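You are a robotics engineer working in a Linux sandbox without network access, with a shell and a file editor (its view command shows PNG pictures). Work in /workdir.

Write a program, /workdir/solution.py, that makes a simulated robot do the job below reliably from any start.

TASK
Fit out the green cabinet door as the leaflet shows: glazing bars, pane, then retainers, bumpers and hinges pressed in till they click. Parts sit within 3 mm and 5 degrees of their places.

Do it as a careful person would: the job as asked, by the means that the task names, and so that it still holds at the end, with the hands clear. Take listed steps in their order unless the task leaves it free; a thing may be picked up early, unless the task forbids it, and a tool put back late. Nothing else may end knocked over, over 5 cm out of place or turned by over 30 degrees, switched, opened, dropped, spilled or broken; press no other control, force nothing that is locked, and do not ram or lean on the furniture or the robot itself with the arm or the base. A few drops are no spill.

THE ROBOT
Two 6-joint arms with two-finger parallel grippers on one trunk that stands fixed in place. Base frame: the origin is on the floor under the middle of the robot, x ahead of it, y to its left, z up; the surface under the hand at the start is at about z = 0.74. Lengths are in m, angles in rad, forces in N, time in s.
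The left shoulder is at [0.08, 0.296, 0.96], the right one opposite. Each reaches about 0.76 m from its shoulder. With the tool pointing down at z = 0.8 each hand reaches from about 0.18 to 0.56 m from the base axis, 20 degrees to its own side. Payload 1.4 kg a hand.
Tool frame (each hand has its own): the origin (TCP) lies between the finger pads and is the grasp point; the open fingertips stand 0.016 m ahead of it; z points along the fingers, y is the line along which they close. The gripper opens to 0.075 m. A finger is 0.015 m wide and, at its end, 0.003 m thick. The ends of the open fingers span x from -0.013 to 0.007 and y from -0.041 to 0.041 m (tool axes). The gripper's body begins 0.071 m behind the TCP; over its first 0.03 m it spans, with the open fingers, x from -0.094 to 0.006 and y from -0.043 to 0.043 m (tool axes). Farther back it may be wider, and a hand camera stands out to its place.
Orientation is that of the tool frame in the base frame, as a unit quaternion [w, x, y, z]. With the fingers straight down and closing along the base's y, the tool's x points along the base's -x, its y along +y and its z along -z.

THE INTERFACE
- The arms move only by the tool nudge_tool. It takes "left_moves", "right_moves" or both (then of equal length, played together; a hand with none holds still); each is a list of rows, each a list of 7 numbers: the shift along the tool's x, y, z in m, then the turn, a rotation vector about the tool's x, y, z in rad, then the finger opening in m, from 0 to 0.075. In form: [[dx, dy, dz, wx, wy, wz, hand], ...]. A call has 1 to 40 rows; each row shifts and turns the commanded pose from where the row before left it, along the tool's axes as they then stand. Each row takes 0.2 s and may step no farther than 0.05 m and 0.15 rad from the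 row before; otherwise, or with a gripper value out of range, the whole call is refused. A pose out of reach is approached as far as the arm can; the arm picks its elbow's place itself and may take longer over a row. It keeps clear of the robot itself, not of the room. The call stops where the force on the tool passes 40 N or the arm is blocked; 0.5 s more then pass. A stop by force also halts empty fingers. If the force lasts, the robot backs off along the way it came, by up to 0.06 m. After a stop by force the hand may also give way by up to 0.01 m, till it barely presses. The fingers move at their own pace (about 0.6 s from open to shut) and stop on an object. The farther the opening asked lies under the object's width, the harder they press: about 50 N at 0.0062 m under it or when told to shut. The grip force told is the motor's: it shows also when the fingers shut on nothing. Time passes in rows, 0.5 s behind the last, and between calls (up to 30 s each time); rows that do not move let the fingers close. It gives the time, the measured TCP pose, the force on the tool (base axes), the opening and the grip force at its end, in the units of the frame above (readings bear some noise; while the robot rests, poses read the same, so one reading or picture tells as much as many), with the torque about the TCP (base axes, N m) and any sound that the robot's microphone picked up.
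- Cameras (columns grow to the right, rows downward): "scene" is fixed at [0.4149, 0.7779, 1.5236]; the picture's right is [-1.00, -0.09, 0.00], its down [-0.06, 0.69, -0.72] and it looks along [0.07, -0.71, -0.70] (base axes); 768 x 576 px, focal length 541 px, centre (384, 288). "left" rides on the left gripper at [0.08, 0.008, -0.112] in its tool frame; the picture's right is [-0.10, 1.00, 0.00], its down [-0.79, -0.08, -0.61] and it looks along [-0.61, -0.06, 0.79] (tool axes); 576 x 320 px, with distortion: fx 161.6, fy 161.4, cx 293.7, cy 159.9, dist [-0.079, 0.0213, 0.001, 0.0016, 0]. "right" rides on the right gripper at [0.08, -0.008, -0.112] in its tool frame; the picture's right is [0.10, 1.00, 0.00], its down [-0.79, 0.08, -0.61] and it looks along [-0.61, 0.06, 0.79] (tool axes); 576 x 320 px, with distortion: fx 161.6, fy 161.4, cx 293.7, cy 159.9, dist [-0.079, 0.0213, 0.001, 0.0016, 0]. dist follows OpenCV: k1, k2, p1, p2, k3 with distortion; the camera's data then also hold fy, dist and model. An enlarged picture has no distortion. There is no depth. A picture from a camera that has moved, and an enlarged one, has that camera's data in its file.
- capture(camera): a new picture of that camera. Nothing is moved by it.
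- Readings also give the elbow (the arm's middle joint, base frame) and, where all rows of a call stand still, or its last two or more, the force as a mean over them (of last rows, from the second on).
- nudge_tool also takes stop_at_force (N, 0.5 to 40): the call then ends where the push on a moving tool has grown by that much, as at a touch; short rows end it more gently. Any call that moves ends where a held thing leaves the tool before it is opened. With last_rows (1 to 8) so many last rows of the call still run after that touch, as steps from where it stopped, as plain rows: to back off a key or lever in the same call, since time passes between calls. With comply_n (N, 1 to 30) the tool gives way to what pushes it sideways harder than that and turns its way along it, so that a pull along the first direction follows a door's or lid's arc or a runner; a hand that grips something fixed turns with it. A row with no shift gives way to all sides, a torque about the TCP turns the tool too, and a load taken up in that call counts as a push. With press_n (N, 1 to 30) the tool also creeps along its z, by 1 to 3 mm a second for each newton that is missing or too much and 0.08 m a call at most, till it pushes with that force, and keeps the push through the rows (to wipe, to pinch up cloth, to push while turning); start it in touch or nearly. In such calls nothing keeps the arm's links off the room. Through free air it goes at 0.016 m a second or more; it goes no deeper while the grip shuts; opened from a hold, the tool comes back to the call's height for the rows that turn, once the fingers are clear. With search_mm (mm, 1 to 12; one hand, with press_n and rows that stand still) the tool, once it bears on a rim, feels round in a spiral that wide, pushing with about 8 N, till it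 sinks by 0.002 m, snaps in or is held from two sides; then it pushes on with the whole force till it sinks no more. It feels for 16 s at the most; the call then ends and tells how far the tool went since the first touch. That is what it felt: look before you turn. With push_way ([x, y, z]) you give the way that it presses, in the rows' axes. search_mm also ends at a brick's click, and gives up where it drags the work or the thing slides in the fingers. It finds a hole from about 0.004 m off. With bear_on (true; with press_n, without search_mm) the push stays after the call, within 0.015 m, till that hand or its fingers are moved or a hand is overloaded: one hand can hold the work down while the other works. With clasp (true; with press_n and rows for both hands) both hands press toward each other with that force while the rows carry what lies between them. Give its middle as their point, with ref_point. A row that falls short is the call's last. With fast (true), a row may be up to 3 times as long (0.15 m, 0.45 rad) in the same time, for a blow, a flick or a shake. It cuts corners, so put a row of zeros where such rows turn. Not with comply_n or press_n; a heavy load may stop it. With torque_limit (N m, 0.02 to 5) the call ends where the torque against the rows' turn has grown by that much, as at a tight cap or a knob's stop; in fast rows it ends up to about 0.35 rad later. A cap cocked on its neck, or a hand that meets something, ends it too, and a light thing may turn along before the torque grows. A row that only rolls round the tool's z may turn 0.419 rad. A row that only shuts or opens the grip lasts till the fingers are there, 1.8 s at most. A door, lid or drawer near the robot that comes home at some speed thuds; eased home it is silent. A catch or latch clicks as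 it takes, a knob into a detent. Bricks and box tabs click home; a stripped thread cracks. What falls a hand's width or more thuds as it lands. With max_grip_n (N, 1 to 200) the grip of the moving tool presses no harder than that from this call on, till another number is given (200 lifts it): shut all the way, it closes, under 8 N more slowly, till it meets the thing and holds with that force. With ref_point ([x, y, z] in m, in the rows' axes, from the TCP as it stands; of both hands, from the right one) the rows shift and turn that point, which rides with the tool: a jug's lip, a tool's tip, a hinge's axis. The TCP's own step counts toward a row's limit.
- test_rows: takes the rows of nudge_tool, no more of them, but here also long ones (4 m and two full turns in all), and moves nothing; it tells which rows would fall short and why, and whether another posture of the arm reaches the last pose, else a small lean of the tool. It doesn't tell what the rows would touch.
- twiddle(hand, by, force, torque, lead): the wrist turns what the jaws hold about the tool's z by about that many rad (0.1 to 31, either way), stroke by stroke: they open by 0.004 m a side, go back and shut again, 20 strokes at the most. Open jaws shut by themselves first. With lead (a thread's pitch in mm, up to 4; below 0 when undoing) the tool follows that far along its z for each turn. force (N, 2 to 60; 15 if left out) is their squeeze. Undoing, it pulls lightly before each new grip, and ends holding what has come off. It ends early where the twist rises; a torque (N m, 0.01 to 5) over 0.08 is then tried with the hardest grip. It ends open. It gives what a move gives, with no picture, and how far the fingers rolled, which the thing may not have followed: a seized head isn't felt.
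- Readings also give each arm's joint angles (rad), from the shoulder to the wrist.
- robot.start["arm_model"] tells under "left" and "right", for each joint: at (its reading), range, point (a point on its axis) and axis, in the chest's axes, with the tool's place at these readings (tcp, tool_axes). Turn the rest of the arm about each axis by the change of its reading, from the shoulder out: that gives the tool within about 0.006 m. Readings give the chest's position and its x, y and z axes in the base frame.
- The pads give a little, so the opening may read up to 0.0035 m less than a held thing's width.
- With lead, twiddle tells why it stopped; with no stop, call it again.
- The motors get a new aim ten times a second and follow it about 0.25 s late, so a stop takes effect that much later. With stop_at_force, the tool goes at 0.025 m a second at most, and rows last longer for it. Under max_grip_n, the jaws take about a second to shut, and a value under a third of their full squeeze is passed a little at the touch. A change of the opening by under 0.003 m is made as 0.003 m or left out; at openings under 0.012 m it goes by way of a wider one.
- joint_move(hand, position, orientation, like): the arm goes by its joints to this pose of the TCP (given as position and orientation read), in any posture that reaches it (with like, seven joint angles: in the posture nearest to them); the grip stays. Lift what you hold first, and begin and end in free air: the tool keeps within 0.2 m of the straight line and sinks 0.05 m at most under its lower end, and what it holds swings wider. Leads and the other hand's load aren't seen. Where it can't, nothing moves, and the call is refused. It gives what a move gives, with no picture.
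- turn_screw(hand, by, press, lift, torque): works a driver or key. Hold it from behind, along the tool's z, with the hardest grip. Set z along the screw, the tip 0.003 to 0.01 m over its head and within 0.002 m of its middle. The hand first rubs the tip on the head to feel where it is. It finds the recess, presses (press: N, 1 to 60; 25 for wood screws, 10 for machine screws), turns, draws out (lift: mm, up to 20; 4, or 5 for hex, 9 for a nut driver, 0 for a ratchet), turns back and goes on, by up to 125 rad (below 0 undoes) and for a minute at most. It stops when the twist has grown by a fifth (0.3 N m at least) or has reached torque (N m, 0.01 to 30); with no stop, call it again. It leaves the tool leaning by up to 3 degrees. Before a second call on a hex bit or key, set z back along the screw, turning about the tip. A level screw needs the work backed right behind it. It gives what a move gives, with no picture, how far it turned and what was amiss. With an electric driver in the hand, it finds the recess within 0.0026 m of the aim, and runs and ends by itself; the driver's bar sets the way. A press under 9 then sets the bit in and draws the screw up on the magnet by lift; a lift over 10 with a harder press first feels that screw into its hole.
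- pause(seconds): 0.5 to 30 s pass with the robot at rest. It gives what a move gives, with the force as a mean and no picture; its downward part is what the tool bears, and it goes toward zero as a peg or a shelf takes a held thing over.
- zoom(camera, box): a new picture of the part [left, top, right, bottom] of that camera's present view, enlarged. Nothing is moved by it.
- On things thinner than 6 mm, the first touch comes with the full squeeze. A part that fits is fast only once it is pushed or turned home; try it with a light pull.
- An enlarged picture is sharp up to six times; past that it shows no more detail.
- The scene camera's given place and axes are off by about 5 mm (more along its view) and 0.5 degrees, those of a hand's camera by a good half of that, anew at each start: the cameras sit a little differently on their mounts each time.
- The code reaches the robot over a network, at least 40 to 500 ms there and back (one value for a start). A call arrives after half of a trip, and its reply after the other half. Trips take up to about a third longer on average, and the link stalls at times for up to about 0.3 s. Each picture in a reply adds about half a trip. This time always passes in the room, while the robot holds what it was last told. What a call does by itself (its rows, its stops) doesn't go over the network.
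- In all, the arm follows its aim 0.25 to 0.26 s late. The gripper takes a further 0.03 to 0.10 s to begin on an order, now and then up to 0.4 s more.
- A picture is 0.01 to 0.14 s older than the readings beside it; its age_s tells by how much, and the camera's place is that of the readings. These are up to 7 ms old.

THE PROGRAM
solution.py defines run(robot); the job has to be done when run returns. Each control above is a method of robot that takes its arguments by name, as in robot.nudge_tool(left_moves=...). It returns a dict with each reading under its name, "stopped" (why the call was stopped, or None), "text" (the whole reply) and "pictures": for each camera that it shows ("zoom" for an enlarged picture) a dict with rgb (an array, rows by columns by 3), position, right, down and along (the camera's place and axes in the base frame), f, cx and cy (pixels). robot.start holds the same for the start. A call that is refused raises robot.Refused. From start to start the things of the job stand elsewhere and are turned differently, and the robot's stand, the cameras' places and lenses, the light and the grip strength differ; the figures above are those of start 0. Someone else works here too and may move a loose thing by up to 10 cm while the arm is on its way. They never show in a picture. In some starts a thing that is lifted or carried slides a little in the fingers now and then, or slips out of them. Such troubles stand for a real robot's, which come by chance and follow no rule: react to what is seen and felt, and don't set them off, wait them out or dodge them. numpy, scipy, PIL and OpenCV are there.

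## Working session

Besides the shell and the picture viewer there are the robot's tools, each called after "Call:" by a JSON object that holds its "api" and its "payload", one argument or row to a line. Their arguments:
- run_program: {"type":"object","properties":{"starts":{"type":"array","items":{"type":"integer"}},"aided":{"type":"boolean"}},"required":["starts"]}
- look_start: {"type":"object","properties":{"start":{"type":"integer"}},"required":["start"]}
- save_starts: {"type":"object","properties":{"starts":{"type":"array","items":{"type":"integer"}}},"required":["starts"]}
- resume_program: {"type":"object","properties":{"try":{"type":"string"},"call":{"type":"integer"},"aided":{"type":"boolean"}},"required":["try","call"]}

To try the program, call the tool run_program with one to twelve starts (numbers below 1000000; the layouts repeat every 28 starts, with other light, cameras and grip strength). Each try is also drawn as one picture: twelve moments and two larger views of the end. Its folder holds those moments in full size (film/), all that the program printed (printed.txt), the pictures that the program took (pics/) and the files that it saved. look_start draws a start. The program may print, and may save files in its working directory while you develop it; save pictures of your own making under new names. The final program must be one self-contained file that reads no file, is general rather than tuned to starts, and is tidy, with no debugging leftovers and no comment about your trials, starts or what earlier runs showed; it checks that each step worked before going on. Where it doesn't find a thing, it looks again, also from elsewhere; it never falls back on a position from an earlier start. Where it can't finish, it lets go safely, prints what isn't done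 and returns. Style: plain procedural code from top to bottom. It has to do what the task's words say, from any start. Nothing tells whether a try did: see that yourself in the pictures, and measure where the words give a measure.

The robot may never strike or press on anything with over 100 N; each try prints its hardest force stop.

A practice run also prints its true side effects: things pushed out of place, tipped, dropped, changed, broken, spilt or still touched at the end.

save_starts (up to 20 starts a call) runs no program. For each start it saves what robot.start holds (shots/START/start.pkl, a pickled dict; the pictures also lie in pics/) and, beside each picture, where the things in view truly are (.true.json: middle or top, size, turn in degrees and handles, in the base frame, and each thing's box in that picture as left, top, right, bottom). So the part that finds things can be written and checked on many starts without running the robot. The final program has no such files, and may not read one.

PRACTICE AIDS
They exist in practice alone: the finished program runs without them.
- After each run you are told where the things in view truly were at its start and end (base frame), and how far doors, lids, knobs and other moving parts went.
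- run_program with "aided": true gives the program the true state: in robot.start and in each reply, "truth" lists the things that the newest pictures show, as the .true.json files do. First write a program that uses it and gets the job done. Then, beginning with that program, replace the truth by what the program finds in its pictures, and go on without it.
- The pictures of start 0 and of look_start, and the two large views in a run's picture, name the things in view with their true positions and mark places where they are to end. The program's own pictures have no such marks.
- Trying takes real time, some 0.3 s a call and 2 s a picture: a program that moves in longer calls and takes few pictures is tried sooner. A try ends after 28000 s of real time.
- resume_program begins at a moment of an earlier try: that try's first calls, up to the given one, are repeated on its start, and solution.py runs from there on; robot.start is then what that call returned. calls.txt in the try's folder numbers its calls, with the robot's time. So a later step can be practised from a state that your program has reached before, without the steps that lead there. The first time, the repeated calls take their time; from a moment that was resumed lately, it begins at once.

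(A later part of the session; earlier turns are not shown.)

```bash
cd /workdir; sed -n '/DONE hinge/,$p' runs/073_start140/log.txt | grep -v "CHECKPOINT" | awk -F/ '$1<=628' | grep -A1 "cand toppled" | grep -v "^--" | tail -42 | cut -c1-130
```

```text
613/962s  part 0.22 8 [35.3 769.5 25.3] [2. -1.9 -0.2 44.3 0.1 -12.2] 0.03
613/962s  cand toppled hinge [161.3 837.4] -4 0.57
613/962s  part 0.41 22 [162.9 837.5 25.6] [1.5 0.2 0.1 47.9 -0.2 14.6] 0.13
613/962s  cand toppled hinge [41.3 699.4] 2 0.56
613/962s  part 0.32 25 [41.3 698.2 25.4] [-0. -1.2 -0.1 -4.3 0.1 -31.3] -0.0
613/962s  cand toppled hinge [-36.7 699.4] 2 0.55
613/962s  part 0.38 32 [-37.3 699. 25.5] [-0.6 -0.4 -0. 0.4 0.1 -34.5] 0.06
615/966s  cand toppled hinge [-75.2 152.2] -88 0.56
615/966s  cand toppled hinge [-101.2 -33.8] 68 0.44
615/966s  cand toppled hinge [-75.2 56.2] -100 0.44
615/966s  cand toppled hinge [-109.2 26.2] -58 0.43
615/966s  cand toppled hinge [-117.2 170.2] -52 0.39
615/966s  cand toppled hinge [-81.2 128.2] -76 0.35
617/970s  cand toppled hinge [-63.7 152.8] -94 0.54
617/970s  cand toppled hinge [-71.7 -55.2] -88 0.54
617/970s  cand toppled hinge [-23.7 -103.2] -58 0.52
617/970s  cand toppled hinge [72.3 144.8] -88 0.51
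617/970s  cand toppled hinge [76.3 -53.2] -94 0.51
617/970s  cand toppled hinge [-93.7 116.8] 2 0.5
619/973s  cand toppled hinge [-60.2 157.1] -94 0.54
619/973s  cand toppled hinge [-90.2 119.1] 2 0.5
619/973s  cand toppled hinge [-80.2 59.1] 68 0.49
619/973s  cand toppled hinge [-106.2 -6.9] 14 0.45
619/973s  cand toppled hinge [-18.2 161.1] -34 0.42
619/973s  cand toppled hinge [-84.2 155.1] -64 0.39
621/977s  cand hinge [-65.8 117.7] 132 0.57
625/984s  cand toppled hinge [-79.4 -30.6] -88 0.54
625/984s  part 0.0 0 [-87.1 -30.9 47.9] [0. -7.7 0.4 -79.3 0.1 -5.8] 0.0
625/984s  cand toppled hinge [-39.4 -74.6] -58 0.51
625/984s  part 0.09 6 [-40.3 -72.1 47.3] [-2.6 0.5 -0.2 23.2 0.1 -3.3] 0.07
625/984s  cand toppled hinge [54.6 151.4] -88 0.5
625/984s  part 0.0 0 [48.4 148.7 48.1] [2.5 -6.3 0.6 -161.6 -0. -5.2] 0.0
625/984s  cand toppled hinge [-71.4 163.4] -94 0.5
625/984s  cand toppled hinge [56.6 -28.6] -94 0.49
625/984s  cand toppled hinge [-13.4 129.4] -4 0.48
627/988s  cand toppled hinge [-70.4 156.2] -100 0.5
627/988s  cand toppled hinge [-106.4 122.2] -4 0.48
627/988s  cand toppled hinge [-122.4 0.2] 8 0.48
627/988s  cand toppled hinge [-100.4 74.2] 44 0.47
627/988s  cand toppled hinge [-116.4 24.2] -46 0.43
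627/988s  cand toppled hinge [-94.4 158.2] -76 0.39
627/988s TROUBLE no hinge was found ['107 -110 50 y-90 t0', '-45 61 38 y-103 t94']
```

```bash
cd /workdir; ls; wc -l src/*; cat src/h_run.py
```

```text
dev
pics
runs
shots
solution.py
src
start0
   97 src/a_math.py
   87 src/b_shapes.py
  309 src/c_arm.py
  222 src/d_see.py
  170 src/e_look.py
  304 src/f_pick.py
  239 src/g_fit.py
  180 src/h_run.py
 1608 total
# ---------------------------------------------------------------- the job

STAGE = flat(-0.105, 0.07, TOP * MM)  # a spot on the door's near rail that both hands reach
ASIDE = flat(-0.185, 0, 0, -np.pi / 2)  # a spot on the table before the door, where a bar can be gripped anew
RAIL = flat(-0.105, 0.147, TOP * MM, -0.12)  # a spot on the end rail, where a bar juts out and can be rolled
NEAR = flat(-0.165, 0.305, 0.0255, -np.pi / 2)  # a spot so near the left arm that its fingers can point backward


def take_turn(hands, name):
    """One hand works at a time, while the other waits at its side."""
    park(hands['right' if name == 'left' else 'left'])
    return hands[name]


def set_down(hand, kind, place, spot, fitted):
    """Move a part to a spot from which it can be taken on."""
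    pick(hand, kind, place, spot, fitted)
    carry(hand, spot)
    land(hand, spot, np.zeros(3), fitted, spot, 0.012)
    lean(hand, spot, push(hand, np.eye(4), kind['grip'], -UP))
    log('  set', between(spot, held_pose(hand)) * 1e3, hand['reply'][hand['name'] + '_wrist_force']); whole_view(hand)  #D
    let_go(hand)
    whole_view(hand); log('STAGED', spot[:3, 3] * 1e3, true_part(kind['name'], spot[:3, 3]))  #D
    rise(hand, 0.06)
    return spot


def roll_back(hand, kind, place, turns, fitted):
    """Undo a quarter turn of a bar: set it on its edge, past the tipping point, then take it to the table."""
    kind = dict(kind, grip=np.array([-58, 0, 3]) * MM, opening=0.03, proof=0.2, may_sink=np.inf)
    on_edge = tipped(RAIL, np.array([0, 0.007, 0]), 0, [np.radians(-63), 0, 0])
    set_down(hand, rolled(kind, turns), place, on_edge, fitted)
    return set_down(hand, rolled(dict(kind, may_tilt=False), turns - 1), RAIL @ flat(0, 0.013, 0), ASIDE, fitted)


def fetch_bar(hand, kind, target, fitted):
    """Find a loose bar, and see that it lies the right way up where the hand can take it to the target."""
    sorts = [(rolled(kind, turns), 0) for turns in (0, 1, 3, 2)]
    sorts.insert(0 if hand['dropped'] else len(sorts), (kind, 0.018))
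    _, place = find(hand, sorts, fitted)
    if askew(kind, place):
        place = set_down(hand, dict(kind, may_sink=np.inf), place, ASIDE, fitted)
    for _ in range(7):
        turns = turns_of(hand, kind, place, fitted) if hand['wary'] else 0
        if turns:
            place = roll_back(hand, kind, place, turns, fitted)
        elif choose_grasp(hand, kind, place, target, kind['leans'][:1]) is None:
            return set_down(hand, kind, place, ASIDE, fitted)
        else:
            return place
    raise Trouble('the %s does not lie the right way up' % kind['name'])


def fetch_hinge(hand, fitted):
    """Find a loose hinge. A far one is first brought to the stage in a high grip, in which the tool can lean farther.
    One that has toppled is brought near by its flange, taken by its arm with the fingers pointing backward, and swung
    upright."""
    names = ('hinge', 'toppled hinge')[::-1 if hand['mishaps'] % 3 == 2 else 1]
    kind, place = find(hand, [(KINDS[name], floor) for floor in (0, TOP * MM) for name in names], fitted)
    if kind['name'] == 'hinge':
        tilt = choose_tilt(hand, kind, [place], kind['leans'][0])
        if tilt is not None and tilt < np.radians(48 if hand['mishaps'] else 54):
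            return place
        return set_down(hand, dict(kind, grip=np.array([8, 0, 58]) * MM, leans=(70, 60)), place, STAGE, fitted)
    set_down(hand, kind, place, NEAR, fitted)
    kind = dict(kind, grip=np.array([60, 0, -15.5]) * MM, leeway=np.array([6, 4, 3]) * MM, width=0.02, opening=0.04,
                leans=(-16,))
    set_down(hand, kind, NEAR, STAGE @ inv(TOPPLED), fitted)
    return STAGE


def fetch(hand, kind, target, fitted):
    """The place of a loose part that rests ready to be picked up."""
    if kind['colour'] == GREEN:
        return fetch_bar(hand, kind, target, fitted)
    if kind['name'] == 'hinge':
        return fetch_hinge(hand, fitted)
    return find(hand, [(kind, 0), (kind, TOP * MM)], fitted)[1]


def stand_clear(hands):
    """Empty the hands and bring them up to a safe height. A part that is not yet fast goes back where it was."""
    for hand in hands.values():
        if hand['held'] and not hand['clicked']:
            put_back(hand)
        elif hand['grip'] == 0:
            let_go(hand)
        height = apply(tool(hand), FINGERTIP)[2]
        if height < CLEAR - 0.015:
            rise(hand, CLEAR - height)


def put_in(hand, kind, place, target, fitted):
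    """Take a part from its place and set it in the door, pressing home those that click."""
    seat = {GREEN: seat_bar, BLUE: seat_pane}.get(kind['colour'], seat_peg)
    target = facing(hand, kind, target)
    if place is None:
        place = fetch(hand, kind, target, fitted)
    pick(hand, kind, place, target, fitted)
    carry(hand, target)
    checkpoint('carried%d' % len(fitted), *DBG['hands'].values(), target, fitted)  #D
    for _ in range(8 if seat is seat_peg else 4):
        if seat(hand, target, fitted) or hand['clicked']:
            break
        log('AGAIN')  #D
    else:
        raise Trouble('the %s would not go in' % kind['name'])
    if seat is seat_peg:
        press_home(hand, target, fitted)
    let_go(hand)
    if not hand['clicked'] and not shows_in_place(hand, kind, raised(target, 0.0015 * (seat is seat_peg)), fitted):
        raise Trouble('the %s does not show in its place' % kind['name'])


def fit_part(hands, name, kind, target, fitted):
    """Put a part in and make it fast, trying again after a mishap. False if it is in but has not clicked."""
    for hand in hands.values():
        hand.update(clicked=False, dropped=False, mishaps=0)
    staged, placed, presses = None, False, 0
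    DBG['part'] = kind['name']  #D
    for _ in range(10):
        try:
            stand_clear(hands)
            fast = any(hand['clicked'] for hand in hands.values()) or placed and kind['colour'] in (GREEN, BLUE)
            if fast or presses == 3:
                log('DONE', kind['name'], true_part(kind['name'], target[:3, 3]))  #D
                fitted.append((kind['shape'], target))
                checkpoint('done%d' % len(fitted), hands['left'], hands['right'], fitted)  #D
                return fast
            if placed:
                log('PRESS AGAIN')  #D
                presses += 1
                press_top(take_turn(hands, 'left' if target[1, 3] > 0.05 else 'right'), kind, target, fitted)
            elif name == 'right' and kind['name'] == 'hinge' and staged is None:
                left = take_turn(hands, 'left')
                place = fetch_hinge(left, fitted)
                staged = place if place is STAGE else set_down(left, kind, place, STAGE, fitted)
            else:
                put_in(take_turn(hands, name), kind, staged, target, fitted)
                placed = True
        except Trouble as trouble:
            log('TROUBLE', trouble, [true_part(kind['name'], np.array(t['centre']) - [0.535, -0.05, 0.74]) for t in DBG.get('truth', []) if kind['name'].split()[-1] in t['name']])  #D
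            log('  where', ' < '.join(f.name for f in __import__('traceback').extract_tb(trouble.__traceback__)[::-1]), [h['q'] * 1e3 for h in hands.values()]); checkpoint('trouble%d' % DBG['calls'], *hands.values(), fitted)  #D
            print('Trying again: %s.' % trouble)
            staged = None
            for hand in hands.values():
                hand.update(mishaps=hand['mishaps'] + 1, wary=True)
    raise Trouble('the %s could not be fitted' % kind['name'])


STEPS = ([('left', 'long bar', flat(0, 0, NOTCH * MM, -np.pi / 2))]
         + [('left', 'short bar', flat(0, y * MM, NOTCH * MM)) for y in SHORT_BARS]
         + [('right', 'pane', flat(0, 0, LEDGE * MM, np.pi / 2))]
         + [('left', 'retainer', flat(x * MM, y * MM, 0.012)) for x, y in RETAINER_HOLES]
         + [('left', 'bumper', flat(x * MM, y * MM, 0.0115)) for x, y in BUMPER_HOLES]
         + [(name, 'hinge', flat(x * MM, y * MM, 0.010)) for name, (x, y) in zip(('right', 'left'), CUPS)])


def run(robot):
    hands = {name: make_hand(robot, name) for name in ('left', 'right')}
    DBG['hands'] = hands  #D
    fitted = []
    try:
        for name in ('right', 'left'):
            get_bearings(take_turn(hands, name))
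        for name, part, target in STEPS:
            if not fit_part(hands, name, KINDS[part], target, fitted):
                print('Not done: a %s is in its hole but did not click.' % part)
        log('FINISHED')  #D
    except (Trouble, robot.Refused) as trouble:
        log('CRASH', __import__('traceback').format_exc()[-400:])  #D
        print('Stopped: %s. Not done: %s.' % (trouble, ', '.join(part for _, part, _ in STEPS[len(fitted):])))
    for _ in range(3):
        try:
            stand_clear(hands)
            for hand in hands.values():
                park(hand)
            break
        except (Trouble, robot.Refused) as trouble:
            print('The hands are not clear: %s.' % trouble)
```

```bash
cd /workdir; cat src/f_pick.py
```

```text
# ---------------------------------------------------------------- finding and picking up

def part_kind(name, shape, colour, level, rest, yaws, proof, grip, leeway, width, opening, wobble, slides,
              looks=(35, 7), roll=0.005):
    """What the program knows of a kind of part. Lengths are given in mm.

    level: the height of its coloured face; rest: the height at which it waits; roll: how askew it may lie there;
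    looks: the heights from which the hand looks at it; proof: the share of its edges that must then show;
    grip: where the fingertips go, give or take the leeway; leans: the tilts of the tool to try, in degrees;
    wobble: by how much it may roll, pitch and yaw as it is gripped; slides: how it may sink and pitch in the fingers
    later on; may_sink: how far it may sink there and still be fitted; may_tilt: whether it can lie propped on the door.
    """
    return dict(name=name, shape=shape, colour=colour, level=level * MM, rest=rest * MM, roll=roll,
                yaws=np.radians(yaws), looks=np.array(looks) * MM, proof=proof, grip=np.array(grip) * MM,
                leeway=np.array(leeway) * MM, leans=(29, 18, 8), width=width * MM, opening=opening * MM,
                wobble=np.array(wobble) * 1e-3, slides=np.array(slides) * [MM, 1],
                may_sink=0.003 if colour == GREEN else np.inf, may_tilt=colour in (GREEN, BLUE),
                corners=np.vstack([solid['corners'] for solid in shape]))


BAR_SLIDES = [(drop, pitch) for drop in (0, 5) for pitch in (0, 0.12, 0.25)]
KINDS = {kind['name']: kind for kind in (
    part_kind('long bar', LONG_BAR, GREEN, level=12, rest=0, yaws=range(0, 180, 3), proof=0.56, grip=(-70, 0, 2),
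              leeway=(5, 2.5, 2.5), width=14, opening=23, wobble=(8, 6, 8), slides=BAR_SLIDES),
    part_kind('short bar', SHORT_BAR, GREEN, level=12, rest=0, yaws=range(0, 180, 4), proof=0.45, grip=(-30, 0, 2),
              leeway=(5, 2.5, 2.5), width=14, opening=23, wobble=(8, 6, 8), slides=BAR_SLIDES),
    part_kind('pane', PANE, BLUE, level=4, rest=0, yaws=range(0, 180, 10), proof=0.8, grip=(0, 0, 9),
              leeway=(4, 2.5, 3.5), width=3, opening=24, wobble=(8, 6, 8), slides=[(d, 0) for d in range(0, 24, 4)]),
    part_kind('retainer', RETAINER, WHITE, level=20, rest=6, yaws=[0], proof=0.3, grip=(-2.3, 0, 14),
              leeway=(3.3, 2.5, 2.5), width=14, opening=21, wobble=(80, 30, 0.1), slides=[(0, 0), (4, 0)]),
    part_kind('bumper', BUMPER, GREY, level=24, rest=6, yaws=[0], proof=0.3, grip=(-2.3, 0, 13.5),
              leeway=(3.3, 2.5, 2.5), width=16, opening=24, wobble=(60, 30, 0.1), slides=[(0, 0), (4, 0)]),
    part_kind('hinge', HINGE, METAL, level=13.5, rest=0, yaws=range(0, 360, 12), proof=0.3, grip=(4, 0, 36),
              leeway=(4, 2.5, 6), width=18, opening=30, wobble=(10, 10, 10), slides=[(d, 0) for d in range(0, 48, 6)],
              looks=(55, 7)),
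    part_kind('toppled hinge', TOPPLED_HINGE, METAL, level=15, rest=25.5, yaws=range(-100, 70, 6), proof=0.2,
              grip=(17, 0, -11), leeway=(4, 3, 4), width=66.5, opening=75, wobble=(200, 10, 10), slides=[(0, 0)],
              looks=(100, 70), roll=0.25))}
CARRY = 0.1   # how high a part is lifted
CLEAR = 0.16  # the height of the fingertips at which an empty hand may travel
TABLE_VIEWS = ((0.38, 0.3, 0.97, 0, 8), (0.48, 0.3, 0.97, 0, 18), (0.52, 0.38, 0.97, 10, 22), (0.3, 0.26, 0.97, 0, 0),
               (0.44, 0.16, 0.98, -20, 15), (0.3, 0.02, 0.96, -20, 6))
DOOR_VIEWS = ((0.5, 0.06, 0.97, -20, 20), (0.44, 0.16, 0.98, -20, 15), (0.46, -0.02, 0.97, -35, 20),
              (0.3, 0.02, 0.96, -20, 6))


def rolled(kind, turns):
    """A kind of bar after some quarter turns about its length."""
    turn = pose(rot([turns * np.pi / 2, 0, 0]), [0, 0, 6 + turns % 2]) @ flat(0, 0, -6)
    return dict(kind, shape=[box(*apply(turn, solid['corners'][[0, -1]] / MM).T, GREEN) for solid in kind['shape']])


def surroundings(hand, fitted):
    """The gripper, the door and the parts fitted to it, as the camera sees them."""
    T = inv(camera(hand))
    return own_bodies(hand) + [(DOOR, T)] + [(shape, T @ place) for shape, place in fitted]


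def over_door(place):
    return abs(place[0, 3]) < 0.13 and abs(place[1, 3]) < 0.18


def askew(kind, place):
    """Whether a part may lie tilted here, as it has fallen partly on the door."""
    points = np.vstack([kind['corners'] * [a, b, 1] for a in (0, 1) for b in (0, 1)])
    return kind['may_tilt'] and any(over_door(place @ flat(*point)) for point in points)


def facing(hand, kind, place):
    """The same place of a part, with its x as near to the arm's own direction as its symmetry allows."""
    yaw, out = yaw_of(place), outward(hand, place[:3, 3])
    if len(kind['yaws']) == 1:
        yaw = out
    elif kind['colour'] in (GREEN, BLUE) and np.cos(yaw - out) < 0:
        yaw += np.pi
    return place @ flat(0, 0, 0, yaw - yaw_of(place))


def sight_part(hand, kind, guess, pictures, fitted, reaches, steps=()):
    """The fit of a resting part near the guess, with its pose in the door's frame."""
    eye, proof = camera(hand), kind['proof']
    spread = [0.008, 0.008, 0.002, kind['roll'], 0.005, 0.1 if len(kind['yaws']) > 1 else 1e-4]
    if askew(kind, guess):
        spread[2:5] = 0.012, 2 * kind['corners'][:, 1].max(), 0.1
        reaches, proof = (1.5 * reaches[0], *reaches), 0.45 * proof
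    riders = [(BLOCK_TOP, np.eye(4))] if len(kind['yaws']) == 1 and not over_door(guess) else []
    others = surroundings(hand, fitted)
    fit = match(pictures, kind['shape'], inv(eye) @ guess, spread, others, reaches, riders)
    if fit['weakest'] < proof + 0.1:
        fit = search(pictures, kind['shape'], fit, inv(eye) @ guess, spread, others, reaches, steps, riders)
    log('  part', round(fit['share'], 2), fit['count'], (eye @ fit['pose'])[:3, 3] * 1e3, between(guess, eye @ fit['pose']) * 1e3, round(fit['weakest'], 2))  #D
    place = eye @ fit['pose']
    if not askew(kind, guess):
        place = flat(*place[:3, 3], yaw_of(place))
    return dict(fit, pose=place, proven=fit['weakest'] >= proof)


def is_loose(kind, place, fitted):
    """Whether what shows at this place on the door is other than a part already fitted."""
    offs = [between(other, place) for _, other in fitted]
    if kind['colour'] == GREEN:
        return all(abs(off[1]) > 0.012 or abs(np.sin(off[5])) > 0.15 for off in offs)
    return kind['colour'] == BLUE or all(np.linalg.norm(off[:2]) > 0.025 for off in offs)


def survey(hand, kind, fitted, floor):
    """The fits of all loose parts of this kind that the camera sees on the table, or on the door if floor is raised."""
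    height, width = hand['lens']['rgb'].shape[:2]
    picture = snap(hand, [width / 4, 0, 3 * width / 4, height / 2])
    hidden, ease, found = own_bodies(hand), 0, []
    if floor and kind['colour'] == GREEN:
        # A bar has the door's colour, so only its stretches that lie clear of the door can give it away.
        if not sight_door(hand, fitted, [picture], (0.005, 0.02), (12, 8, 5, 3)):
            return []
        hidden, ease = surroundings(hand, fitted), 0.13
    for place, score in candidates(picture, camera(hand), kind['shape'], kind['colour'], floor + kind['level'],
                                   kind['yaws'], hidden, 0.002, 6):
        log('  cand', kind['name'], place[:2, 3] * 1e3, round(np.degrees(yaw_of(place))), round(score, 2)) if 'top' in kind['name'] or floor else None  #D
        if score > 0.5 - ease and over_door(place) == (floor > 0) and (not floor or is_loose(kind, place, fitted)):
            fit = sight_part(hand, kind, raised(place, floor + kind['rest']), [picture], fitted, (8, 5, 3, 2))
            likely = score > 0.7 or score + fit['weakest'] > 1.38 - 5 * ease
            if likely and fit['share'] > 0.65 + ease / 2 and fit['count'] >= 10:
                found.append(fit)
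    return found


def find(hand, sorts, fitted):
    """Look from view after view for each sort (a kind and a floor) in turn. Gives the kind and the place of
    the clearest loose bar or the nearest loose fitting; after mishaps, of another."""
    for kind, floor in sorts:
        for view in [from_base(hand, *view) for view in (DOOR_VIEWS if floor else TABLE_VIEWS)]:
            if solve(hand, view) is None:
                continue
            travel(hand, view)
            found = survey(hand, kind, fitted, floor)
            if kind['colour'] == GREEN:
                found.sort(key=lambda fit: -fit['weakest'])
            else:
                found.sort(key=lambda fit: np.linalg.norm(fit['pose'][:2, 3] - foot_of(hand)))
            if found:
                return kind, facing(hand, kind, found[hand['mishaps'] // 2 % len(found)]['pose'])
    raise Trouble('no %s was found' % sorts[0][0]['name'])


def turns_of(hand, kind, place, fitted):
    """By how many quarter turns a bar lies rolled, as told by where its laps show from its left and right."""
    shares, yaw = np.zeros(4), outward(hand, place[:3, 3])
    for aside in (0.07, -0.07):
        over = apply(flat(*place[:3, 3], yaw), [0, aside, 0.13])
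        travel(hand, drawn_in(hand, leaning(over, yaw, np.radians(15))))
        pictures = [close_up(hand, apply(place, kind['corners'] * [0.5, 1, 1]), 4)]
        for turns in range(4):
            shares[turns] += sight_part(hand, rolled(kind, turns), place, pictures, fitted, (20, 12, 8, 5, 3))['share']
        log('TURNS', kind['name'], shares * 100, pictures[0]['n'], true_part(kind['name'], place[:3, 3])); pickle.dump((kind['name'], place, fitted), open('my/%04d.turn' % pictures[0]['n'], 'wb'))  #D
    return int(shares.argmax())


def grasp_of(kind, place, tilt):
    return place @ leaning(kind['grip'], 0, tilt)


def choose_tilt(hand, kind, places, least):
    """The least lean of the tool with which the arm reaches the part at all these places, or None."""
    for tilt in np.radians(range(least, 76)):
        grasps = [raised(grasp_of(kind, place, tilt), height) for place in places for height in (0, CARRY)]
        if min((grasp @ hand['mount'])[2, 3] for grasp in grasps) < 0.02:
            break
        if all(solve(hand, grasp, hand['at'], BENT) is not None for grasp in grasps):
            return tilt
    return None


def choose_grasp(hand, kind, place, target, leans):
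    """A grip that serves at both places, or None. Near the robot's body the gripper has no room:
    it then takes a round part from the side, and a bar farther out."""
    place = facing(hand, kind, place)
    ways = [(kind, place)]
    if len(kind['yaws']) == 1:
        ways += [(kind, place @ flat(0, 0, 0, hand['side'] * turn)) for turn in (0.25, 0.5, 0.75, 1)]
    elif kind['colour'] == GREEN:
        ways += [(dict(kind, grip=kind['grip'] + [0.05, 0, 0]), place)]
    for least in leans:
        for kind, place in ways:
            tilt = choose_tilt(hand, kind, [place, target], least)
            approach = [place @ flat(-0.015, 0, height) for height in (CARRY, -0.01)]
            if tilt is not None and has_room(hand, [grasp_of(kind, spot, tilt) for spot in approach]):
                return kind, place, tilt
    return None


def sight_held(hand, pictures, fitted):
    """Correct the hand's idea of how the part sits in its fingers. A large change needs strong evidence."""
    held = hand['held']
    others = surroundings(dict(hand, held=None), fitted)
    kind, guess = held['kind'], inv(hand['mount']) @ held['grasped']
    shape = [solid for solid in kind['shape'] if solid['look'] != GLASS]
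    pivot, wobble = kind['grip'] + 0.005 * UP, kind['wobble']
    tight = spread_about(pivot, [0.001, 0.0007, 0.0005, *wobble])
    fit = slid = match(pictures, shape, guess, tight, others, (10, 6, 3, 2))
    if fit['share'] < 0.85:
        loose = spread_about(pivot, [0.003, 0.001, 0.003, *wobble + [0, 0.05 * (kind['colour'] != BLUE), 0]])
        starts = [tipped(guess, pivot, -drop * UP, [0, pitch, 0]) for drop, pitch in kind['slides']]
        slid = best_of(match(pictures, shape, start, loose, others, (20, 12, 8, 5, 3, 2)) for start in starts)
    log('  held', round(fit['share'], 2), fit['count'], between(guess, fit['pose']) * 1e3, 'slid', round(slid['share'], 2), slid['count'], between(guess, slid['pose']) * 1e3)  #D
    needed = max(fit['share'] + 0.1, np.clip(2 * fit['share'], 0.4, 0.85))
    if slid['share'] > needed and slid['count'] > 1.1 * fit['count'] + 5:
        log('SLID', kind['name'], between(guess, slid['pose']) * 1e3)  #D
        held['pose'] = held['grasped'] = hand['mount'] @ slid['pose']
        if between(guess, slid['pose'])[2] < -kind['may_sink']:
            raise Trouble('the %s has slid too far in the fingers' % kind['name'])
    elif fit['share'] > 0.4:
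        held['pose'] = hand['mount'] @ fit['pose']


def held_pose(hand):
    return tool(hand) @ hand['held']['pose']


def holding_at(hand, place):
    """The tool's pose that puts the held part at this place."""
    return place @ inv(hand['held']['pose'])


def check_hold(hand):
    kind = hand['held']['kind']
    if not 0.7 * kind['width'] - 0.001 < hand['width'] < kind['width'] + 0.002:
        hand['held'] = None
        raise Trouble('the %s is not in the fingers' % kind['name'])


def carry(hand, target):
    """Take the held part over a place. The wide pane goes by a spot nearer the robot, to have room to turn."""
    source = hand['held']['source']
    if hand['held']['kind']['name'] == 'pane' and source[0, 3] > -0.03:
        travel(hand, holding_at(hand, flat(-0.04, source[1, 3], CARRY, yaw_of(source))))
    goal = drawn_in(hand, holding_at(hand, raised(target, CARRY)))
    if held_pose(hand)[:3, 2] @ target[:3, 2] < 0.9:
        glide(hand, goal, 0.02)
    else:
        travel(hand, goal)
    check_hold(hand)


def look_again(hand, kind, place, tilt, height, fitted):
    """Hover over a resting part and tell its place anew."""
    hover(hand, raised(grasp_of(kind, place, tilt), height))
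    if over_door(place):
        sight_door(hand, fitted, [whole_view(hand)])
    pictures = [close_up(hand, apply(place, kind['corners']), 12)]
    steps = np.diag([0.008, 0.005, 0.004, 1.8 * kind['roll'], 0, 0])[[3, 2, 0, 1]]
    if kind['colour'] == GREEN:
        steps = np.vstack([3 * steps[2], steps])
    steps, reaches = (steps / 2, (12, 8, 5, 3)) if height < 0.02 else (steps, (20, 12, 8, 5, 3))
    fit = sight_part(hand, kind, place, pictures, fitted, reaches, steps)
    if not fit['proven']:
        raise Trouble('the %s is no longer where it was' % kind['name'])
    return fit['pose']


def take_hold(hand, kind, place, target, fitted):
    """Close in on a resting part, looking twice on the way, and grip it."""
    choice = choose_grasp(hand, kind, place, target, kind['leans'])
    if choice is None:
        raise Trouble('the %s is out of reach' % kind['name'])
    kind, place, tilt = choice
    log('PICK', hand['name'], kind['name'], place[:3, 3] * 1e3, 'yaw', round(np.degrees(yaw_of(place))), 'tilt', round(np.degrees(tilt)))  #D
    if hand['grip'] != kind['opening']:
        set_grip(hand, kind['opening'])
    travel(hand, raised(grasp_of(kind, place, tilt), CARRY))
    place = look_again(hand, kind, place, tilt, kind['looks'][0], fitted)
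    allowance = np.zeros(3)
    for higher, ease in ((0, 1), (0.005, 1), (0.005, 1.15), (0.005, 1.4)):
        place = look_again(hand, kind, place, tilt, kind['looks'][1] + higher, fitted)
        come_down(hand, grasp_of(kind, place @ flat(*allowance), tilt), FINGERTIP, 0.006, 0.0005)
        miss = apply(inv(place) @ tool(hand), FINGERTIP) - kind['grip']
        log('  grasp miss', miss * 1e3)  #D
        if (np.abs(miss) < ease * kind['leeway']).all():
            break
        allowance = np.clip(allowance - 0.5 * miss, -0.003, 0.003)
    else:
        raise Trouble('the fingers would not settle round the %s' % kind['name'])
    local = inv(tool(hand)) @ place
    set_grip(hand, 0.0)
    log('  width', hand['width'], hand['reply'][hand['name'] + '_grip_force'], local[:3, 3] * 1e3)  #D
    pitch = np.arctan2(local[0, 2], local[2, 2])
    local = pose(rot([0, pitch, 0]), local[:3, 3] * [1, 0, 1])
    hand['held'] = dict(kind=kind, pose=local, grasped=local, source=place, allowance=np.array([-0.0007, 0]))
    check_hold(hand)
    return grasp_of(kind, place, tilt)


def pick(hand, kind, place, target, fitted):
    """Lift a part from its place, in a grip with which it can be set on the target."""
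    grasp = take_hold(hand, kind, place, target, fitted)
    glide(hand, raised(grasp, 0.03))
    glide(hand, drawn_in(hand, raised(grasp, CARRY)), 0.02)
    check_hold(hand)
    corners = apply(held_pose(hand), kind['corners'])
    sight_held(hand, [close_up(hand, np.r_[corners, corners - 0.6 * kind['slides'][-1, 0] * UP], 12)], fitted)
    log('  up', apply(held_pose(hand), centre_of(kind)) * 1e3, round(np.degrees(lean_of(held_pose(hand)))), 'truth', true_part(kind['name'], held_pose(hand)[:3, 3]))  #D
    if held_pose(hand)[2, 3] < CARRY - 0.01:
        rise(hand, CARRY - held_pose(hand)[2, 3])
```

```bash
cd /workdir; cat src/g_fit.py; cat dev/e35.py; cat dev/build.py
```

```text
# ---------------------------------------------------------------- fitting

def misfit(hand, target, points):
    """How far these points of the held part are from their places, along the target's axes."""
    return apply(inv(target) @ held_pose(hand), points) - points


def look_over(hand, target, fitted):
    """Correct the hand's pose by the door, and the held part's pose by what shows of it."""
    check_hold(hand)
    corners = hand['held']['kind']['corners']
    near = np.clip(corners, [-1, -0.035, 0], [0.03, 0.035, 1])
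    points = np.r_[apply(held_pose(hand), near), apply(raised(target, 0.012), near)]
    pictures = [whole_view(hand), close_up(hand, points, 6)]
    sight_door(hand, fitted, pictures)
    sight_held(hand, pictures[1:], fitted)
    log('  at', between(target, held_pose(hand)) * 1e3, 'truth', true_part(hand['held']['kind']['name'], held_pose(hand)[:3, 3]), 'est', apply(held_pose(hand), centre_of(hand['held']['kind'])) * 1e3, round(np.degrees(lean_of(held_pose(hand)))))  #D


def watch(hand, target, points, fitted):
    """The misfit of these points by a new picture."""
    sight_door(hand, fitted, [whole_view(hand)], (0.002, 0.008), (5, 3, 2))
    return misfit(hand, target, points)


def push(hand, target, point, force):
    """The load with which a point of the held part pushes with a force, along the target's axes."""
    return load_for(hand, apply(hand['held']['pose'], point), target[:3, :3] @ force)


def lean(hand, place, load):
    """Ease the held part toward a place against what it touches."""
    q = reach(hand, holding_at(hand, place))
    aim = q + load + (DEAD_BAND + BACKLASH) * np.clip((q - links(hand)) / 0.002, -1, 1)
    if not play(hand, np.linspace(hand['aim'], aim, 7)[1:]):
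        raise Trouble('the %s arm was stopped' % hand['name'])
    check_hold(hand)


def land(hand, place, point, fitted, target, above=0.016):
    """Hover over a place, look, and set this point of the held part down on it."""
    hover(hand, holding_at(hand, raised(place, above)))
    look_over(hand, target, fitted)
    come_down(hand, holding_at(hand, place), apply(hand['held']['pose'], point), above - 0.004, 0.004)


def work_in(hand, target, fitted, point, depth, weight, spots, stance):
    """Rub a point of the held part to and fro under a light weight, from spot to spot, till it has sunk to the depth.

    stance gives the part's place and any further load for the point's height and the number of the rub.
    """
    free = np.abs(spots).max(0) > 0
    spots, spot, way, grade, gentle, level = list(np.array(spots) * MM), None, np.zeros(2), 0, 0.75, np.inf
    for rub in range(20):
        off = watch(hand, target, point, fitted)
        log('  work', grade * way, off * 1e3, true_part(hand['held']['kind']['name'], held_pose(hand)[:3, 3]))  #D
        aside = np.linalg.norm(off[:2] * free)
        if hand['clicked'] or off[2] < depth or aside > 0.01:
            return hand['clicked'] or aside < 0.004
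        ahead = 0 if spot is None else way @ (spot - off[:2])
        if off[2] < level - 0.0015:
            grade = 0
        elif ahead > 0 and grade < 1.9:
            grade = max(grade + 0.25, gentle)
        elif spots:
            spot = -MM * unit(off[:2] * free) if spot is None else spots.pop(0)
            gentle *= 0.6 if ahead < -0.002 else 1
            way, grade = unit((spot - off[:2]) * free), gentle
        else:
            break
        level = off[2]
        place, load = stance(max(level - 0.002, 0), rub if grade else 0)
        lean(hand, place, load + push(hand, target, point, weight * np.r_[grade * way, -1 + 0.6 * max(grade - 1, 0)]))
    return False


def seat_bar(hand, target, fitted):
    """Near end first: slide it into its notch and draw it against the rebate, then swing the far end into its own."""
    kind = hand['held']['kind']
    far, middle = np.array([kind['corners'][:, 0].max(), 0, 0]), np.zeros(3)
    near, spots, on_top = -far, [(0, 2), (0, -2.5), (0, 4), (0, -4)], kind['name'] == 'short bar'

    def lying(x, near_height, far_height):
        return tipped(target, near, [x, 0, near_height], [0, (near_height - far_height) / (2 * far[0]), 0])

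    def near_down(height, rub):
        return lying(-0.001, height, 0.026), push(hand, target, near, [-0.8, 0, 0])

    def far_down(height, rub):
        if on_top and height < 0.0115:
            return lying(0, 0.012 - height, height), push(hand, target, near, [3 * (-1) ** rub * (rub > 0), 0, -1.3])
        return lying(0, 0, height), push(hand, target, near, [-0.7, 0, -2.2])

    land(hand, lying(0.0028, 0.012, 0.026), near, fitted, target)
    if not work_in(hand, target, fitted, near, 0.003, 2.2, spots, near_down):
        return False
    for draw in (2, 3.5, 5):
        if misfit(hand, target, near)[0] > 0.0018:
            lean(hand, lying(0, 0, 0.026), push(hand, target, near, [-draw, 0, -1]))
            watch(hand, target, near, fitted)
            log('  draw', misfit(hand, target, near) * 1e3)  #D
    if misfit(hand, target, near)[0] > 0.004:
        return False
    if not work_in(hand, target, fitted, far, 0.0085 if on_top else 0.003, 0.1 / far[0], spots, far_down):
        return False
    if on_top:
        # The bar now lies level on the long one: shake it in its play till their laps meet.
        for x, y in ((0, 0), (3, 3), (3, -3), (-3, -3), (-3, 3), (4.5, 4.5), (4.5, -4.5), (-4.5, -4.5), (-4.5, 4.5)):
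            if misfit(hand, target, kind['grip'])[2] > 0.0025:
                lean(hand, raised(target, 0.002), push(hand, target, middle, [x, y, -2.2]))
                watch(hand, target, middle, fitted)
                log('  shake', x, y, *misfit(hand, target, np.array([near, far])) * 1e3, true_part('bar', target[:3, 3]))  #D
    else:
        # The short bars come down tipped, which shifts their laps outward: leave this bar on the far side of its play.
        lean(hand, target, push(hand, target, kind['grip'], -UP) + push(hand, target, middle, [0, 2.5, 0]))
    for weight in (3, 7):
        lean(hand, target, push(hand, target, kind['grip'], -weight * UP))
        off = watch(hand, target, np.array([near, far, kind['grip']]), fitted)
        log('  seated', *off * 1e3, true_part('bar', target[:3, 3]))  #D
        if off[:2, 2].max() < 0.004 and off[2, 2] < 0.0024:
            return True
    return False


def seat_pane(hand, target, fitted):
    """One corner first: draw it into the rebate's corner, then lower the rest."""
    corners = np.array([[-129, 79, 0], [-129, -79, 0], [129, 79, 0], [129, -79, 0]]) * MM
    inward, tip = np.array([-1, 1, 0]), np.array([-0.04, -0.025, 0])
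    land(hand, tipped(target, corners[0], -0.004 * inward, tip), corners[0], fitted, target, 0.025)
    log('  landed', *misfit(hand, target, corners) * 1e3)  #D
    for force in (0.9, 1.7, 2.4):
        load = push(hand, target, corners[0], force * inward - 1.1 * UP)
        lean(hand, tipped(target, corners[0], 0.001 * inward, tip), load)
        log('  drawn', *misfit(hand, target, corners) * 1e3)  #D
    for turn in (0, 0.015, -0.015, 0):
        load = push(hand, target, corners[0], (2 if turn else 1) * inward) + push(hand, target, np.zeros(3), -2.6 * UP)
        lean(hand, tipped(target, corners[0], 0.001 * inward, [0, 0, turn]), load)
        log('  level', *misfit(hand, target, corners) * 1e3)  #D
    lean(hand, target, push(hand, target, np.zeros(3), -2.6 * UP))
    off = watch(hand, target, corners, fitted)
    log('  seen', *off * 1e3, true_part('pane', target[:3, 3]))  #D
    return off[:, 2].max() < 0.0035


def seat_peg(hand, target, fitted):
    """Lower a retainer, bumper or hinge into its hole, as far as it goes freely."""
    foot, rim = np.zeros(3), TOP * MM - target[2, 3]
    spots = [(2.5, 0), (-2.5, 0), (0, 2), (0, -2), (4.5, 0), (-4.5, 0)]

    def upright(height, rub):
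        return target @ flat(0, 0, height, 0.025 * np.sin(rub * np.pi / 2)), 0

    held = hand['held']
    land(hand, target @ flat(*held['allowance'], rim), foot, fitted, target, 0.012)
    held['allowance'] = np.clip(held['allowance'] - 0.5 * misfit(hand, target, foot)[:2], -0.003, 0.003)
    return work_in(hand, target, fitted, foot, rim / 2, 2, spots, upright)


def pulse(hand, q, point):
    """From the angles q, press a point of the tool down in short pulses of growing force until something clicks."""
    load = load_for(hand, point, -UP)
    per_newton = gap(chain(hand, q)[0], chain(hand, q + load)[0])
    step = min(0.042 / np.linalg.norm(per_newton[:3]), 0.13 / np.linalg.norm(per_newton[3:]))
    for force in (16, 23, 30, 37, 44, 51):
        if hand['clicked']:
            return
        # A soft arm that bears hard for long counts as blocked, so the harder pulses are the quicker ones.
        fast = force > 25
        ramp = np.linspace(1, force, int(force / step / (3 if fast else 1)) + 2)
        if not play(hand, [q + load * f for f in np.r_[ramp, ramp[::-1]]], fast):
            reset_aim(hand, q)
        log('  press', round(force), len(ramp), gap(tool_at(hand, q), tool(hand)) * 1e3, hand['width'], true_part(DBG.get('part', 'x'), tool(hand)[:3, 3]))  #D
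        if hand['held']:
            check_hold(hand)


def press_home(hand, target, fitted):
    """Press the held part into its hole."""
    off = watch(hand, target, np.zeros(3), fitted)
    point = apply(hand['held']['pose'], hand['held']['kind']['grip'][2] * UP)
    pulse(hand, reach(hand, raised(tool(hand), -off[2])), point)


def press_top(hand, kind, target, fitted):
    """Press on top of a part that stands in its hole, with the tips of the shut fingers."""
    head = kind['corners'][kind['corners'][:, 2] == kind['corners'][:, 2].max()]
    kind = dict(kind, grip=head.mean(0) + [-0.0015, 0, 0.0025])
    target = facing(hand, kind, target)
    tilt = choose_tilt(hand, kind, [target], 29)
    if tilt is None:
        raise Trouble('the %s is out of reach' % kind['name'])
    goal = grasp_of(kind, target, tilt)
    set_grip(hand, 0.0)
    travel(hand, raised(goal, CARRY))
    for _ in range(4):
        hover(hand, raised(goal, 0.012))
        sight_door(hand, fitted, [whole_view(hand)])
        come_down(hand, goal, FINGERTIP, 0.008, 0.004)
        sight_door(hand, fitted, [whole_view(hand)], (0.002, 0.008), (5, 3, 2))
        miss = apply(inv(target) @ tool(hand), FINGERTIP) - kind['grip']
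        log('  top', kind['name'], round(np.degrees(tilt)), miss * 1e3); close_up(hand, apply(target, head), 12)  #D
        if np.linalg.norm(miss[:2]) < 0.0025:
            pulse(hand, links(hand), FINGERTIP)
            break
    rise(hand, 0.035)


def let_go(hand):
    """Take the load off, open the fingers and rise clear."""
    opening = hand['held']['kind']['opening'] if hand['held'] else max(hand['grip'], 0.03)
    play(hand, [hand['q']])
    hand['held'] = None
    set_grip(hand, opening)
    if abs(tool(hand)[2, 1]) > 0.5:
        # One finger of a rolled hand lies under the part, and has to be drawn out lengthwise.
        glide(hand, tool(hand) @ flat(0, 0, -0.03), 0.004)
    rise(hand, 0.035)


def put_back(hand):
    """Return the held part to where it was taken from."""
    source = hand['held']['source']
    rise(hand, max(CARRY - held_pose(hand)[2, 3], 0.01))
    carry(hand, source)
    hover(hand, holding_at(hand, raised(source, 0.02)))
    come_down(hand, holding_at(hand, source), FINGERTIP, 0.014, 0.002)
    let_go(hand)


def shows_in_place(hand, kind, target, fitted):
    pictures = [whole_view(hand), close_up(hand, apply(target, kind['corners']), 12)]
    sight_door(hand, fitted + [(kind['shape'], target)], pictures)
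    spread = [0.001, 0.001, 0.001, 0.003, 0.003, 0.01 if len(kind['yaws']) > 1 else 1e-4]
    fit = match(pictures[1:], kind['shape'], inv(camera(hand)) @ target, spread, surroundings(hand, fitted), (5, 3, 2))
    off = between(target, camera(hand) @ fit['pose'])
    log('INSPECT', kind['name'], round(fit['share'], 2), round(fit['weakest'], 2), fit['count'], off * 1e3, true_part(kind['name'], target[:3, 3]))  #D
    return fit['share'] > 0.45 and np.linalg.norm(off[:3]) < 0.003



_carry = carry
def carry(hand, target):
    if hand['name'] == 'right' and hand['held']['kind']['name'] == 'hinge' and not DBG.get('did'):
        DBG['did'] = True
        rng = np.random.default_rng(int(abs(hand['q'][0]) * 1e9))
        glide(hand, holding_at(hand, raised(STAGE, 0.035) @ pose(rot([rng.normal() * 0.05, 0.5, rng.normal() * 0.15]), [0, 0, 0])))
        hand['held'] = None; set_grip(hand, 0.04); hand['robot'].pause(seconds=1.0); DBG['calls'] += 1
        whole_view(hand); log('DROPPED', true_part('hinge', STAGE[:3, 3]))
        raise Trouble('test drop')
    _carry(hand, target)
import sys, glob, re
mode = sys.argv[1]
files = sorted(glob.glob('/workdir/src/*.py'))
parts = [open(f).read() for f in files]
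if mode == 'final':
    text = ''.join(l for l in ''.join(parts).splitlines(True) if not l.rstrip().endswith('#D'))
    open('/workdir/solution.py', 'w').write(text.rstrip() + '\n')
else:
    text = parts[0] + open('/workdir/dev/dbg.py').read() + ''.join(parts[1:])
    open('/workdir/dev/lib.py', 'w').write(text)
    if mode != 'lib':
        text += ''.join(open(f).read() for f in sys.argv[2:])
        text += '''
_run = run
def run(robot):
    try:
        _run(robot)
    except Exception:
        log('CRASH', __import__('traceback').format_exc()[-600:])
    finally:
        flush_pics()
'''
        open('/workdir/solution.py', 'w').write(text)
compile(text, 'solution.py', 'exec')
print(len(text.splitlines()), 'lines')
```

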